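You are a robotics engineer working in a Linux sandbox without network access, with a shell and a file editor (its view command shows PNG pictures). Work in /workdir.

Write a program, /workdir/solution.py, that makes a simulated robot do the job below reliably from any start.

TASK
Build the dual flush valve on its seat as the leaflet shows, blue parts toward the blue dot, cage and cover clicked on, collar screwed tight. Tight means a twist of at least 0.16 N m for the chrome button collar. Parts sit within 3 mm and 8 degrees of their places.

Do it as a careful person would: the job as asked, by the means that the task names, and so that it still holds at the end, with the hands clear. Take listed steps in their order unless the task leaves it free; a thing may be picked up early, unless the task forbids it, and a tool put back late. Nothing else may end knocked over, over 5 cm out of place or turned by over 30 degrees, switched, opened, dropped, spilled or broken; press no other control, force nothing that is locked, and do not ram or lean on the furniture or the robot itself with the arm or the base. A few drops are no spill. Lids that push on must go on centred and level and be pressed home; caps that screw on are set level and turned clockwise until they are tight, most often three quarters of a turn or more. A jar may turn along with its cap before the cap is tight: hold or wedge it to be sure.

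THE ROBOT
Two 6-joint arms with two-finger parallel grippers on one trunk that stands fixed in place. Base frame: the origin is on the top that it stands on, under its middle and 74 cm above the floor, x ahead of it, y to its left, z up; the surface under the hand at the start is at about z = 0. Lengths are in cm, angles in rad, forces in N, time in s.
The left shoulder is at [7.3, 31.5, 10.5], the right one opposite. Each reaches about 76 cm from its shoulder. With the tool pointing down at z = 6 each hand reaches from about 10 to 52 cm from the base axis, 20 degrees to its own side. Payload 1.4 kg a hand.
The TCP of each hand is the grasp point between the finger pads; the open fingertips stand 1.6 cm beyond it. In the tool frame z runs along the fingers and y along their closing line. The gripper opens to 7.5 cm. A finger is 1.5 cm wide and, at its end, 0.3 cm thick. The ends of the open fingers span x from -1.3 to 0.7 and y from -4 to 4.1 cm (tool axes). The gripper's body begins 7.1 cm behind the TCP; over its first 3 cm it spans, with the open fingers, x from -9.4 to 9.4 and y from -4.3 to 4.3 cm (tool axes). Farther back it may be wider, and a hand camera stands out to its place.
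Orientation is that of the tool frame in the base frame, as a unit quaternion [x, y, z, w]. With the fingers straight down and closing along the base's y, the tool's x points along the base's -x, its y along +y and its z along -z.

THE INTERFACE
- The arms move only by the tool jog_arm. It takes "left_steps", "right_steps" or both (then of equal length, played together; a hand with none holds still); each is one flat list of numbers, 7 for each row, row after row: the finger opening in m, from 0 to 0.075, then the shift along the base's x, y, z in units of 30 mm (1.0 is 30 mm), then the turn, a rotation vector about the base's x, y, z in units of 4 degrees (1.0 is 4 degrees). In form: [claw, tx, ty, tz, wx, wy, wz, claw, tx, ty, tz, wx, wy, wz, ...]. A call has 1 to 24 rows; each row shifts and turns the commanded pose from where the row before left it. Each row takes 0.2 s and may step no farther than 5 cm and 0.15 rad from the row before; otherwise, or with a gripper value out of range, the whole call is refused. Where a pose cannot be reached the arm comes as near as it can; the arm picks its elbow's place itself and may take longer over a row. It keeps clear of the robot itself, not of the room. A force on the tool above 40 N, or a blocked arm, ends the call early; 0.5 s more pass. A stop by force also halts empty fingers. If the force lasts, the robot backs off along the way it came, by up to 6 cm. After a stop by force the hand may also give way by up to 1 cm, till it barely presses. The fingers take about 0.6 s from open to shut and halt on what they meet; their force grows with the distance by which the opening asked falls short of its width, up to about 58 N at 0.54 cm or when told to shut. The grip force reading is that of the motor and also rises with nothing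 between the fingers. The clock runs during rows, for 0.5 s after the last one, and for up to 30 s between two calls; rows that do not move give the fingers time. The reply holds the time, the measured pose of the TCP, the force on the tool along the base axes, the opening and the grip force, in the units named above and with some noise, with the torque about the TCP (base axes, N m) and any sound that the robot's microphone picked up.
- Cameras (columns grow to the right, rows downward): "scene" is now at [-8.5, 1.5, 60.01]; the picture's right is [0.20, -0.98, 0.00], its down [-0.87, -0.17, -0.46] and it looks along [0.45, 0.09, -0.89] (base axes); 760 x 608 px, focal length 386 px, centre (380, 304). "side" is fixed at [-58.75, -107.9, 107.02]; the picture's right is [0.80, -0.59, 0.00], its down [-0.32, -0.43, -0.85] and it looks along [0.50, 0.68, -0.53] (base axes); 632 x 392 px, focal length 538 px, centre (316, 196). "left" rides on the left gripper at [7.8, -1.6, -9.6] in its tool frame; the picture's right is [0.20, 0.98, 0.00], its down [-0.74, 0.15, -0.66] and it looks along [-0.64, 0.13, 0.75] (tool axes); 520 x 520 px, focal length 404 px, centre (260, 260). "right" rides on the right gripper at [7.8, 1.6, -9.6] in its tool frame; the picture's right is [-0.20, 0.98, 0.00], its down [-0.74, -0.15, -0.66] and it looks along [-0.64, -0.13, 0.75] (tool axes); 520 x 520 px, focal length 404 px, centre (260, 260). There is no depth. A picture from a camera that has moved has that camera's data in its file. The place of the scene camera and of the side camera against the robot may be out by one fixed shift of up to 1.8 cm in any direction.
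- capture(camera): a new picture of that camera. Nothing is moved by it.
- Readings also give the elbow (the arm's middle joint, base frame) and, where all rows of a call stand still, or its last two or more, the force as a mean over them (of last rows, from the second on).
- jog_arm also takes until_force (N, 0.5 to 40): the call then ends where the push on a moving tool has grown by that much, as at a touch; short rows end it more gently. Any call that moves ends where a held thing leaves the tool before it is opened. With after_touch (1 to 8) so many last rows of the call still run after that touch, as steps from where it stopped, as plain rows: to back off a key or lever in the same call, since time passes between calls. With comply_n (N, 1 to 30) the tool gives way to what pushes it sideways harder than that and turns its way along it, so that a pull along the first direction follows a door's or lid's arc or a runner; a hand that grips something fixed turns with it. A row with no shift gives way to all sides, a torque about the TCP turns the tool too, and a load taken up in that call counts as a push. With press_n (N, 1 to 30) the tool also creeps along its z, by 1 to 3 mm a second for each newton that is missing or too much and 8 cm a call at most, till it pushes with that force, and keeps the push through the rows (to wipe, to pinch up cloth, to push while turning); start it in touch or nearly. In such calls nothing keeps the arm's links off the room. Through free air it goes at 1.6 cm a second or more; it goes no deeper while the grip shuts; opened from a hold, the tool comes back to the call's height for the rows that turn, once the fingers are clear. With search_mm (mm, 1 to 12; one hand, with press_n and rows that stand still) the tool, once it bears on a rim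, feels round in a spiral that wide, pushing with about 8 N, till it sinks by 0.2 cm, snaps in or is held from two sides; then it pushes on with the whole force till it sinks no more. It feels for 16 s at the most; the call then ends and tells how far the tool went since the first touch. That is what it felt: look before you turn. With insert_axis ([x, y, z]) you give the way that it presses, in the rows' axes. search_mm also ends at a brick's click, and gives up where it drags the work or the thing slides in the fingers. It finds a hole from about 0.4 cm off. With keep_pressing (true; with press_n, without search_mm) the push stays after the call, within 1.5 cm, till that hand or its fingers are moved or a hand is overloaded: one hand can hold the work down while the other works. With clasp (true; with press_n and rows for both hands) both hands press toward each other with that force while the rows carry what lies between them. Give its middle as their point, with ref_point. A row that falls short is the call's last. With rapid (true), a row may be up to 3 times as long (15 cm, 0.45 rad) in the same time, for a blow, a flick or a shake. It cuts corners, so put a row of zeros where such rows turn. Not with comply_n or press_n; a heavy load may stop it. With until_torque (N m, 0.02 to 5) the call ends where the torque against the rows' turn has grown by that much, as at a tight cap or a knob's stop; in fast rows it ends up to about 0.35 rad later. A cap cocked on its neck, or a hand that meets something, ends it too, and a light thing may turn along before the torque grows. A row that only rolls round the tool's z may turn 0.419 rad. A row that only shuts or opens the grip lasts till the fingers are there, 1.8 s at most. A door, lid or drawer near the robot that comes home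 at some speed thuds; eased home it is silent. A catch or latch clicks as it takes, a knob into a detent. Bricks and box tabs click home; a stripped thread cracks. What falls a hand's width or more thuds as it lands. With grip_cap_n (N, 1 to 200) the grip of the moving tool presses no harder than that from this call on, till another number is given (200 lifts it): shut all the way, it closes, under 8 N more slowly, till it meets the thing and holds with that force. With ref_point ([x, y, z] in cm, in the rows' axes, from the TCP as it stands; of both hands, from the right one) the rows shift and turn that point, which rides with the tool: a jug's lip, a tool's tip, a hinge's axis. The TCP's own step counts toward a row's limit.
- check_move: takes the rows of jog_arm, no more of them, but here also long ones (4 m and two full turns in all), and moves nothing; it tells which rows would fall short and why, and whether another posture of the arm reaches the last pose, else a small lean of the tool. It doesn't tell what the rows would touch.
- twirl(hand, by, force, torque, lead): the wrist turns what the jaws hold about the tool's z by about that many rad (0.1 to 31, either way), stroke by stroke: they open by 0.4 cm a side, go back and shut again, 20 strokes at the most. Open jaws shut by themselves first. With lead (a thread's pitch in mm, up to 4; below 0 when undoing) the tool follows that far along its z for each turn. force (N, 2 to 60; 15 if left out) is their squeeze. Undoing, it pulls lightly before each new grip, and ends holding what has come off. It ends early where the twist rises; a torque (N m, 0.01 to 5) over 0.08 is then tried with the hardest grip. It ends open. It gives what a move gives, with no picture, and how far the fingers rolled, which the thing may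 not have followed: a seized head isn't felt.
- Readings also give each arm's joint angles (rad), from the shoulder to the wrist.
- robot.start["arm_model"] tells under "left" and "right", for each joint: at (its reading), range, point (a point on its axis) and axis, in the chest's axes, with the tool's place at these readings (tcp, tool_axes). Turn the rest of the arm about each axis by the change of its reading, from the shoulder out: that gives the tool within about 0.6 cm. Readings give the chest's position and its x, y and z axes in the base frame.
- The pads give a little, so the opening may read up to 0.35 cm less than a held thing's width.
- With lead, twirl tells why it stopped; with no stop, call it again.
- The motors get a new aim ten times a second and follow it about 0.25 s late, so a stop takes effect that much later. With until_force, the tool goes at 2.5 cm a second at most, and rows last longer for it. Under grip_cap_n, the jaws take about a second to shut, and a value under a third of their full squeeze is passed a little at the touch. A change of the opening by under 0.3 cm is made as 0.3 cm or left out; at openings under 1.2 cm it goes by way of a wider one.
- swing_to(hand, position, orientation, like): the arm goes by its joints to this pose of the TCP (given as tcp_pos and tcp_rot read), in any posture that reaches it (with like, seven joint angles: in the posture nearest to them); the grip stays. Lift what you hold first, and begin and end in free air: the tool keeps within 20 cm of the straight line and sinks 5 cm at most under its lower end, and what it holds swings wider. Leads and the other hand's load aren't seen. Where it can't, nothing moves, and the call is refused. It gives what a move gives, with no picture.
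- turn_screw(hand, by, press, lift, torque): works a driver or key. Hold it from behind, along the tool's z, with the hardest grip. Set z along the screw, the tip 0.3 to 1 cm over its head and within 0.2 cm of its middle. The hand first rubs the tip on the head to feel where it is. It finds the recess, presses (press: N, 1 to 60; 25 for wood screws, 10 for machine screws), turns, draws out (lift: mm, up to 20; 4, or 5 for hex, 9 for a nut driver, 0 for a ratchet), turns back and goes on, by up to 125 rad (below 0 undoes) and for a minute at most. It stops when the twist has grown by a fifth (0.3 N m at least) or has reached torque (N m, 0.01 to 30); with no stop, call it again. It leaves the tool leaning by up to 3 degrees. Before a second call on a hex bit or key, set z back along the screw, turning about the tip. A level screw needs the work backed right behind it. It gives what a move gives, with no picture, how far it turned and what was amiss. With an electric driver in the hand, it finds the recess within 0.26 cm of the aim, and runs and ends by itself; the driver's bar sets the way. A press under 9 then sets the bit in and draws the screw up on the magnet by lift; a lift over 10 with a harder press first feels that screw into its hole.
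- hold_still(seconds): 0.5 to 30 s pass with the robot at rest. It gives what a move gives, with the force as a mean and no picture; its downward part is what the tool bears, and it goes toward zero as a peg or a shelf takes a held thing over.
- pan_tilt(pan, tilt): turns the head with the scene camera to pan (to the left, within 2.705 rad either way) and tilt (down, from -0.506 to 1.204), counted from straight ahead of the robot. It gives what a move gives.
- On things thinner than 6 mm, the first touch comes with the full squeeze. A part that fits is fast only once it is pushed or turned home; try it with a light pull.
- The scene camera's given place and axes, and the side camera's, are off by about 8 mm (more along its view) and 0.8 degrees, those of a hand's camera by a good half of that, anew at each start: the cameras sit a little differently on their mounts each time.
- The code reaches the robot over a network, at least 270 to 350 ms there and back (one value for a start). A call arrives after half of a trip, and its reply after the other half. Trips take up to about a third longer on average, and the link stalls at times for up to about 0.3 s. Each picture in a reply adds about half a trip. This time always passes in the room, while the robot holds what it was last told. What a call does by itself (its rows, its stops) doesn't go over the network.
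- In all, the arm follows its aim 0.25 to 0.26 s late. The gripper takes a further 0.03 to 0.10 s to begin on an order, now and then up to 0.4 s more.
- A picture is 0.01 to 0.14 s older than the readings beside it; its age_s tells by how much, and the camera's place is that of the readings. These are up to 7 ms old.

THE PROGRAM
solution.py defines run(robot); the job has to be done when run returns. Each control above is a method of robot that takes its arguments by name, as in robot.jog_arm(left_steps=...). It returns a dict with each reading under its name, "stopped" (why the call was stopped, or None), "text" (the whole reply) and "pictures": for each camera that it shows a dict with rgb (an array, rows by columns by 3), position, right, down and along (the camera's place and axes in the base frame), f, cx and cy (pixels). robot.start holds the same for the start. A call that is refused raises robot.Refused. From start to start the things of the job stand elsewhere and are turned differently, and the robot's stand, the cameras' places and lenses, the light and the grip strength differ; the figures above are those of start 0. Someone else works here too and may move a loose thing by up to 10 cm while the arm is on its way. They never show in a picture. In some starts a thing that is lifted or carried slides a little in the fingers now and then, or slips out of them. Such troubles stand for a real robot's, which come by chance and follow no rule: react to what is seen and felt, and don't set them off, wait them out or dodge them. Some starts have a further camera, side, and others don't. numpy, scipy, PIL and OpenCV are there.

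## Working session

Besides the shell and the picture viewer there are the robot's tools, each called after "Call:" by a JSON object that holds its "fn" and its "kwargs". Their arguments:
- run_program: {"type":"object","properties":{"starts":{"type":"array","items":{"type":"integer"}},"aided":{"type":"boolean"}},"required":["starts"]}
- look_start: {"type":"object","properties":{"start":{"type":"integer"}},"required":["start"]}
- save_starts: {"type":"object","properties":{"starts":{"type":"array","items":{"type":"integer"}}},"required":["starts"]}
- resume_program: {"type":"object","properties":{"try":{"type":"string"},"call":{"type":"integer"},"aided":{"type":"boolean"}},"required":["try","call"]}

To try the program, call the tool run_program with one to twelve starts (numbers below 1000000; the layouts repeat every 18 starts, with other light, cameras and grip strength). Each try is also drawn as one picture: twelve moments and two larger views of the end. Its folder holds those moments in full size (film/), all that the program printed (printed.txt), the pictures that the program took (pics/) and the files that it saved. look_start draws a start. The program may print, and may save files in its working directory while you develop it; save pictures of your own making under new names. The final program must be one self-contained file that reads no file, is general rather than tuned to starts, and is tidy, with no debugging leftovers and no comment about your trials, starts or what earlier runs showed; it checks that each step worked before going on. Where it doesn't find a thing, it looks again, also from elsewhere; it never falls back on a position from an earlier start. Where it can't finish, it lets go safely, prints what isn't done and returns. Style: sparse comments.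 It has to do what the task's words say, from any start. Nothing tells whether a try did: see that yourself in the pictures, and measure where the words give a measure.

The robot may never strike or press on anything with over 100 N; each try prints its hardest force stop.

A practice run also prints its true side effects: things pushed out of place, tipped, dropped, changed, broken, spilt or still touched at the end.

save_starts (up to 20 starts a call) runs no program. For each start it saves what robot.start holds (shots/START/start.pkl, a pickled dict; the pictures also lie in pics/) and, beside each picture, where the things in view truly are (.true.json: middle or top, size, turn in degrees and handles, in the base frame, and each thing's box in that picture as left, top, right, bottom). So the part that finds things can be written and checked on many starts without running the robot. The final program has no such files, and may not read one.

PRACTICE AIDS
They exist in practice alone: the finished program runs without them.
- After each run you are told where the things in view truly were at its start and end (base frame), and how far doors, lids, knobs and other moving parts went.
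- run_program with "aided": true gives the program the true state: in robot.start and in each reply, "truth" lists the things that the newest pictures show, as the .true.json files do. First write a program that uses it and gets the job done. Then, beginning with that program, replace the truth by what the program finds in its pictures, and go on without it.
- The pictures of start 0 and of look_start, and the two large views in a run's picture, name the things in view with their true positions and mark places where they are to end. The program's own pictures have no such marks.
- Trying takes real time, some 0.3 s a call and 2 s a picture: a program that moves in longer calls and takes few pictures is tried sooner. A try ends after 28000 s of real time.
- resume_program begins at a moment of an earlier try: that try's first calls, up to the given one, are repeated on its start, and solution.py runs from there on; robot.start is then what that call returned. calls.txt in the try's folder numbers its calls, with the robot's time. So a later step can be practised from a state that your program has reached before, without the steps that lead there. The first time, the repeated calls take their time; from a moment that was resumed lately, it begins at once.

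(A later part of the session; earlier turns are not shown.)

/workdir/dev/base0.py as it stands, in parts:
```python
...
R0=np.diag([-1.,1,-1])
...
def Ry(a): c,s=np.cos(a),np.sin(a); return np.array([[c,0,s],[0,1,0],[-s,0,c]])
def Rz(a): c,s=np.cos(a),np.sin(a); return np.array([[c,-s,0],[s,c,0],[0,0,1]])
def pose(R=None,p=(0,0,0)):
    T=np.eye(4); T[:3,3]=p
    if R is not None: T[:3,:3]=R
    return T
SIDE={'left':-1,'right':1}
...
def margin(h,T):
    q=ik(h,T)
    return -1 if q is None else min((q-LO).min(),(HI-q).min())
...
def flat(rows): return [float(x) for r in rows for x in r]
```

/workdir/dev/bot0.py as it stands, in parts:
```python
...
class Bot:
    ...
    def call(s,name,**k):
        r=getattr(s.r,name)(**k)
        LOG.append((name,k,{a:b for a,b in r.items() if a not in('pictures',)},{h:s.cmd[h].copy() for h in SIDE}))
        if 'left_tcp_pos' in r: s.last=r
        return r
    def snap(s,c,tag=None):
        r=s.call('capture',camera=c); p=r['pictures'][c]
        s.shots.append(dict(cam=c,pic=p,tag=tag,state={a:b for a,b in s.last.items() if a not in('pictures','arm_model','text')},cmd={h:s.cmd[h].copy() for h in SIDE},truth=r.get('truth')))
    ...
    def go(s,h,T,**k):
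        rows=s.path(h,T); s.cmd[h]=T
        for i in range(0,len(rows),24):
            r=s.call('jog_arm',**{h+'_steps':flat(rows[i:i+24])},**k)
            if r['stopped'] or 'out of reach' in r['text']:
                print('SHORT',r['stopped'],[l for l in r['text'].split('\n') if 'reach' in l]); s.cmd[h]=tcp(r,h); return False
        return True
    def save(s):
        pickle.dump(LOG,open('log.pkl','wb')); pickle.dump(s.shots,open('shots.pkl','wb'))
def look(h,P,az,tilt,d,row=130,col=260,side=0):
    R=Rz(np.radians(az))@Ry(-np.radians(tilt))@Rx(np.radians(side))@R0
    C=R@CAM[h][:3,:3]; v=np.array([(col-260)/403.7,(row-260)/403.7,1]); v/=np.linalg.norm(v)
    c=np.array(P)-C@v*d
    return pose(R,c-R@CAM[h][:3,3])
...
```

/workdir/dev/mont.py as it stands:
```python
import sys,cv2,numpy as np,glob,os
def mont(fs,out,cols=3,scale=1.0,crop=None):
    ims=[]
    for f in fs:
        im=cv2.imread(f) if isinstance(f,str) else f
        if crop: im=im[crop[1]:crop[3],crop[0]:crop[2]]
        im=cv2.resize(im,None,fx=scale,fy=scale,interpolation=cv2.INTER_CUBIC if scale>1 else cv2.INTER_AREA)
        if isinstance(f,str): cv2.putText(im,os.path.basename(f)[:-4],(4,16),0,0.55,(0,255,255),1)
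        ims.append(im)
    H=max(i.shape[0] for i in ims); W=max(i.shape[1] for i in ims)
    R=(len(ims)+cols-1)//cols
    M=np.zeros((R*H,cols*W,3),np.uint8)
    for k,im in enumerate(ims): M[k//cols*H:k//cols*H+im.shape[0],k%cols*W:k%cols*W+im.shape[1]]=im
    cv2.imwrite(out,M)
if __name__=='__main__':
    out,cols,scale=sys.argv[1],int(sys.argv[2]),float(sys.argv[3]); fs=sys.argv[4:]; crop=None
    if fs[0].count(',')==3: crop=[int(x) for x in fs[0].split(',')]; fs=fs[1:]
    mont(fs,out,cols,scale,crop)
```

View /workdir/v/a.png

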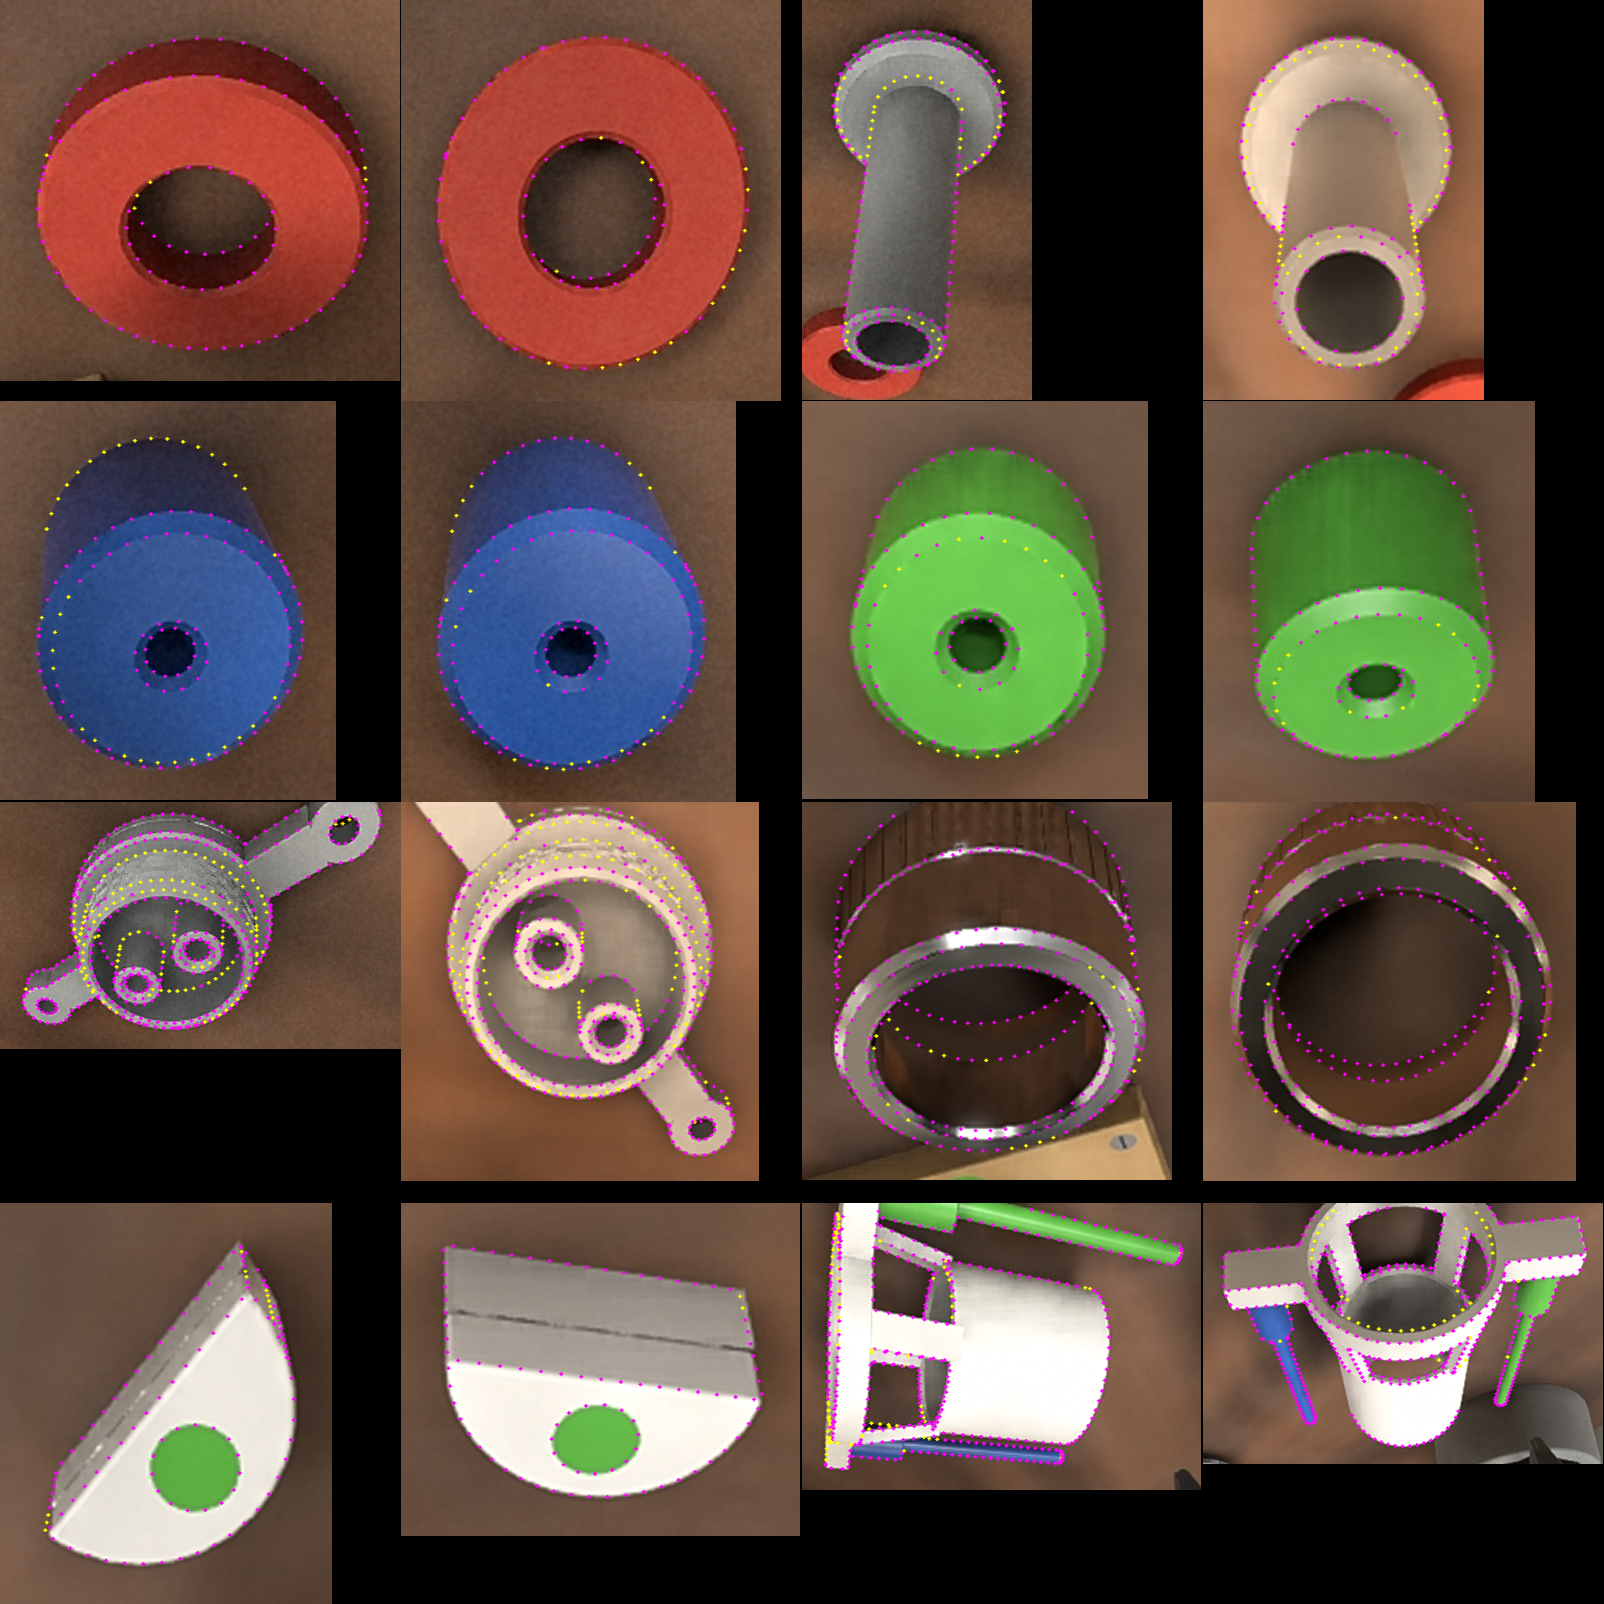

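```bash
cd /workdir
cat > dev/ex4.py <<'E'
def run(robot):
    b=Bot(robot)
    try:
        def claw(h,w):
            b.claw[h]=w; b.call('jog_arm',**{h+'_steps':flat([[w/100,0,0,0,0,0,0]]*6)}); print(h,w,b.last[h+'_gripper_width'],b.last[h+'_finger_force'],b.last[h+'_tcp_pos'])
        for h in SIDE:
            T=look(h,[26,-22*SIDE[h],0],0,10,24); b.go(h,T)
            for w in [7.5,6,5,4,3,2,1,0.5,0,7.5]: claw(h,w); b.snap(h,'own')
        P=np.array([27,-6,10.5])
        for az0,tl,w in [(45,10,7.5),(45,10,2),(-30,10,7.5),(0,10,4),(90,0,7.5),(135,0,7.5),(135,0,2)]:
            T=pose(Rz(np.radians(az0))@Ry(-np.radians(tl))@R0,P); print(az0,margin('right',T))
            if margin('right',T)<0.02: continue
            b.go('right',T); claw('right',w)
            for az,tilt,d in [(-90,40,30),(-60,45,28),(-110,25,30)]:
                T=look('left',P+[0,0,2],az,tilt,d,row=170); print('  ',T[:3,3],margin('left',T))
                if margin('left',T)>0.02 and b.go('left',T): b.snap('left','other')
    finally: b.save()
E
cat dev/base0.py dev/bot0.py dev/ex4.py > solution.py
```

```text
(no output)
```

Call:
{"fn": "run_program", "kwargs": {"starts": [5]}}

```text
start 5: the program ran to its end; ended at 130 s after 81 calls; force stops 0; side effects: none; picture: runs/006_start5/film.png
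truly, at the start (base frame, cm): red valve washer middle [29.5, -8.3, 0.5], turned -32.0 degrees; grey lift tube middle [13.0, 3.7, 3.9], turned 140.0 degrees; blue float middle [40.3, 3.4, 2.1], turned 32.0 degrees; green float middle [4.9, 15.2, 1.3], turned 127.0 degrees; blue push rod middle [22.3, -14.6, 2.5], turned -90.0 degrees; blue dotted button middle [42.7, 19.6, 1.1], turned 2.0 degrees; green push rod middle [22.3, -18.8, 2.5], turned -90.0 degrees; green dotted button middle [37.2, -2.9, 1.1], turned 23.0 degrees; valve cage middle [34.4, -25.9, 3.1], turned 137.0 degrees; grey valve cover middle [29.2, 44.0, 1.2], turned -106.0 degrees; chrome button collar middle [9.1, -14.8, 1.7], turned 143.0 degrees; valve leaflet middle [57.0, 7.7, 13.3], turned -84.0 degrees
truly, at the end (base frame, cm): red valve washer middle [29.5, -8.3, 0.5], turned -32.0 degrees; grey lift tube middle [13.0, 3.7, 3.9], turned 140.0 degrees; blue float middle [40.3, 3.4, 2.1], turned 32.0 degrees; green float middle [4.9, 15.2, 1.3], turned 127.0 degrees; blue push rod middle [22.3, -14.6, 2.5], turned -90.0 degrees; blue dotted button middle [42.7, 19.6, 1.1], turned 2.0 degrees; green push rod middle [22.3, -18.8, 2.5], turned -90.0 degrees; green dotted button middle [37.2, -2.9, 1.1], turned 23.0 degrees; valve cage middle [34.4, -25.9, 3.1], turned 137.0 degrees; grey valve cover middle [29.2, 44.0, 1.2], turned -106.0 degrees; chrome button collar middle [9.1, -14.8, 1.7], turned 143.0 degrees; valve leaflet middle [57.0, 7.7, 13.3], turned -84.0 degrees
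 12.1]
left 5 5.01 0.1 [22.47, 21.68, 12.09]
left 4 4.0 0.2 [22.44, 21.71, 12.03]
left 3 3.0 0.0 [22.43, 21.71, 12.02]
left 2 2.0 0.1 [22.42, 21.71, 12.01]
left 1 1.0 0.0 [22.41, 21.71, 12.0]
left 0.5 0.55 0.1 [22.41, 21.71, 12.0]
left 0 0.0 38.9 [22.4, 21.71, 12.0]
left 7.5 7.5 0.1 [22.4, 21.71, 12.0]
right 7.5 7.5 0.1 [22.46, -21.64, 12.02]
right 6 6.01 0.0 [22.49, -21.65, 12.06]
right 5 5.01 0.1 [22.48, -21.65, 12.04]
right 4 4.0 0.0 [22.48, -21.64, 12.04]
right 3 3.0 0.0 [22.49, -21.68, 12.04]
right 2 2.0 0.0 [22.48, -21.66, 12.03]
right 1 1.0 0.1 [22.48, -21.66, 12.03]
right 0.5 0.55 0.0 [22.48, -21.67, 12.03]
right 0 0.0 38.6 [22.47, -21.66, 12.02]
right 7.5 7.5 0.0 [22.48, -21.68, 12.02]
45 0.4397436787053264
right 7.5 7.5 0.0 [26.82, -6.58, 10.56]
   [25.65  9.46 21.34] 0.34937985247720027
   [18.87  5.78 19.38] 0.7508898635306989
   [30.06  6.34 25.04] -0.21411677087942538
45 0.4397436787053264
right 2 2.0 0.2 [26.86, -6.47, 10.57]
   [25.65  9.46 21.34] 0.34937985247720027
   [18.87  5.78 19.38] 0.7508898635306989
   [30.06  6.34 25.04] -0.21411677087942538
-30 0.30431677255135603
right 7.5 7.47 0.0 [26.82, -5.87, 10.51]
   [25.65  9.46 21.34] 0.34937985247720027
   [18.87  5.78 19.38] 0.7508898635306989
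   [30.06  6.34 25.04] -0.21411677087942538
0 0.38365641605157585
right 4 3.98 0.1 [26.9, -6.44, 10.55]
   [25.65  9.46 21.34] 0.34937985247720027
   [18.87  5.78 19.38] 0.7508898635306989
   [30.06  6.34 25.04] -0.21411677087942538
90 0.2486048664878917
right 7.5 7.47 0.0 [27.27, -6.24, 10.55]
   [25.65  9.46 21.34] 0.34937985247720027
SHORT None ['left hand out of reach, approached as far as the arm can: row 5 (row 5: the arm would meet the other arm; short by 0.6 cm and 0.035 rad)']
   [18.87  5.78 19.38] 0.7508898635306989
   [30.06  6.34 25.04] -0.21411677087942538
135 0.27789682119313297
right 7.5 7.47 0.1 [27.11, -6.12, 10.28]
   [25.65  9.46 21.34] 0.34937985247720027
SHORT None ['left hand out of reach, approached as far as the arm can: row 2 (row 2: the arm would meet the other arm; short by 0.4 cm and 0.035 rad)']
   [18.87  5.78 19.38] 0.7508898635306989
   [30.06  6.34 25.04] -0.21411677087942538
135 0.27789682119313297
right 2 2.02 0.0 [27.11, -6.1, 10.26]
   [25.65  9.46 21.34] 0.34937985247720027
SHORT None ['left hand out of reach, approached as far as the arm can: row 2 (row 2: the arm would meet the other arm; short by 0.4 cm and 0.035 rad)']
   [18.87  5.78 19.38] 0.7508898635306989
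   [30.06  6.34 25.04] -0.21411677087942538
```

```bash
cd /workdir; ls -la . src dev runs; wc -l src/* dev/*.py
```

```text
.:
total 48
drwxr-xr-x  9 agent agent 4096 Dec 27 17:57 .
drwxr-xr-x 22 root  root  4096 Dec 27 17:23 ..
drwxr-xr-x  2 agent agent 4096 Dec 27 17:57 dev
drwxr-xr-x  2 agent agent 4096 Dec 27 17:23 pics
drwxr-xr-x  9 agent agent 4096 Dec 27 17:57 runs
drwxr-xr-x 20 agent agent 4096 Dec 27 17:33 shots
-rw-r--r--  1 agent agent 5111 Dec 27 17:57 solution.py
drwxr-xr-x  2 agent agent 4096 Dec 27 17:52 src
drwxr-xr-x  3 agent agent 4096 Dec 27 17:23 start0
drwxr-xr-x  2 agent agent 4096 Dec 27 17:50 v

dev:
total 852
drwxr-xr-x 2 agent agent   4096 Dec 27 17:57 .
drwxr-xr-x 9 agent agent   4096 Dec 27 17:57 ..
-rw-r--r-- 1 agent agent   2240 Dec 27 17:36 base0.py
-rw-r--r-- 1 agent agent   1875 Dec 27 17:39 bot0.py
-rw-r--r-- 1 agent agent 785429 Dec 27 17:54 cal1.pkl
-rw-r--r-- 1 agent agent   2938 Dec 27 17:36 ex1.py
-rw-r--r-- 1 agent agent    986 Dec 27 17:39 ex2.py
-rw-r--r-- 1 agent agent   1401 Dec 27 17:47 ex3.py
-rw-r--r-- 1 agent agent    996 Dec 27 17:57 ex4.py
-rw-r--r-- 1 agent agent   1151 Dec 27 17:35 k0.py
-rw-r--r-- 1 agent agent   3285 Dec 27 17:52 lib.py
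-rw-r--r-- 1 agent agent   5405 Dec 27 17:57 models.py
-rw-r--r-- 1 agent agent    941 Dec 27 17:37 mont.py
-rw-r--r-- 1 agent agent    749 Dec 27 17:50 show.py
-rw-r--r-- 1 agent agent    542 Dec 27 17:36 t1.py
-rw-r--r-- 1 agent agent   1026 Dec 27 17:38 t2.py
-rw-r--r-- 1 agent agent    482 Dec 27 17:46 t3.py
-rw-r--r-- 1 agent agent    568 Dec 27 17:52 t4.py
-rw-r--r-- 1 agent agent    836 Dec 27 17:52 t5.py
-rw-r--r-- 1 agent agent   2747 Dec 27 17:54 t6.py
-rw-r--r-- 1 agent agent   1888 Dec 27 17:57 t7.py

runs:
total 36
drwxr-xr-x 9 agent agent 4096 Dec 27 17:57 .
drwxr-xr-x 9 agent agent 4096 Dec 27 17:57 ..
drwxr-xr-x 3 agent agent 4096 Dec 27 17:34 002_start5
drwxr-xr-x 4 agent agent 4096 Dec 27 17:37 003_start5
drwxr-xr-x 4 agent agent 4096 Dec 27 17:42 004_start23
drwxr-xr-x 4 agent agent 4096 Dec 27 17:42 004_start5
drwxr-xr-x 4 agent agent 4096 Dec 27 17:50 005_start10
drwxr-xr-x 4 agent agent 4096 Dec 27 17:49 005_start13
drwxr-xr-x 4 agent agent 4096 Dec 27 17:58 006_start5

src:
total 32
drwxr-xr-x 2 agent agent  4096 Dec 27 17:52 .
drwxr-xr-x 9 agent agent  4096 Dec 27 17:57 ..
-rw-r--r-- 1 agent agent  2228 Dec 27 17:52 a_geom.py
-rw-r--r-- 1 agent agent  7853 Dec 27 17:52 b_shape.py
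-rw-r--r-- 1 agent agent 11714 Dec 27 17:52 d_fit.py
  101 src/a_geom.py
  146 src/b_shape.py
  228 src/d_fit.py
   47 dev/base0.py
   36 dev/bot0.py
   56 dev/ex1.py
   21 dev/ex2.py
   25 dev/ex3.py
   17 dev/ex4.py
   26 dev/k0.py
   58 dev/lib.py
   77 dev/models.py
   18 dev/mont.py
   12 dev/show.py
   12 dev/t1.py
   23 dev/t2.py
    6 dev/t3.py
   11 dev/t4.py
   18 dev/t5.py
   44 dev/t6.py
   28 dev/t7.py
 1010 total
```

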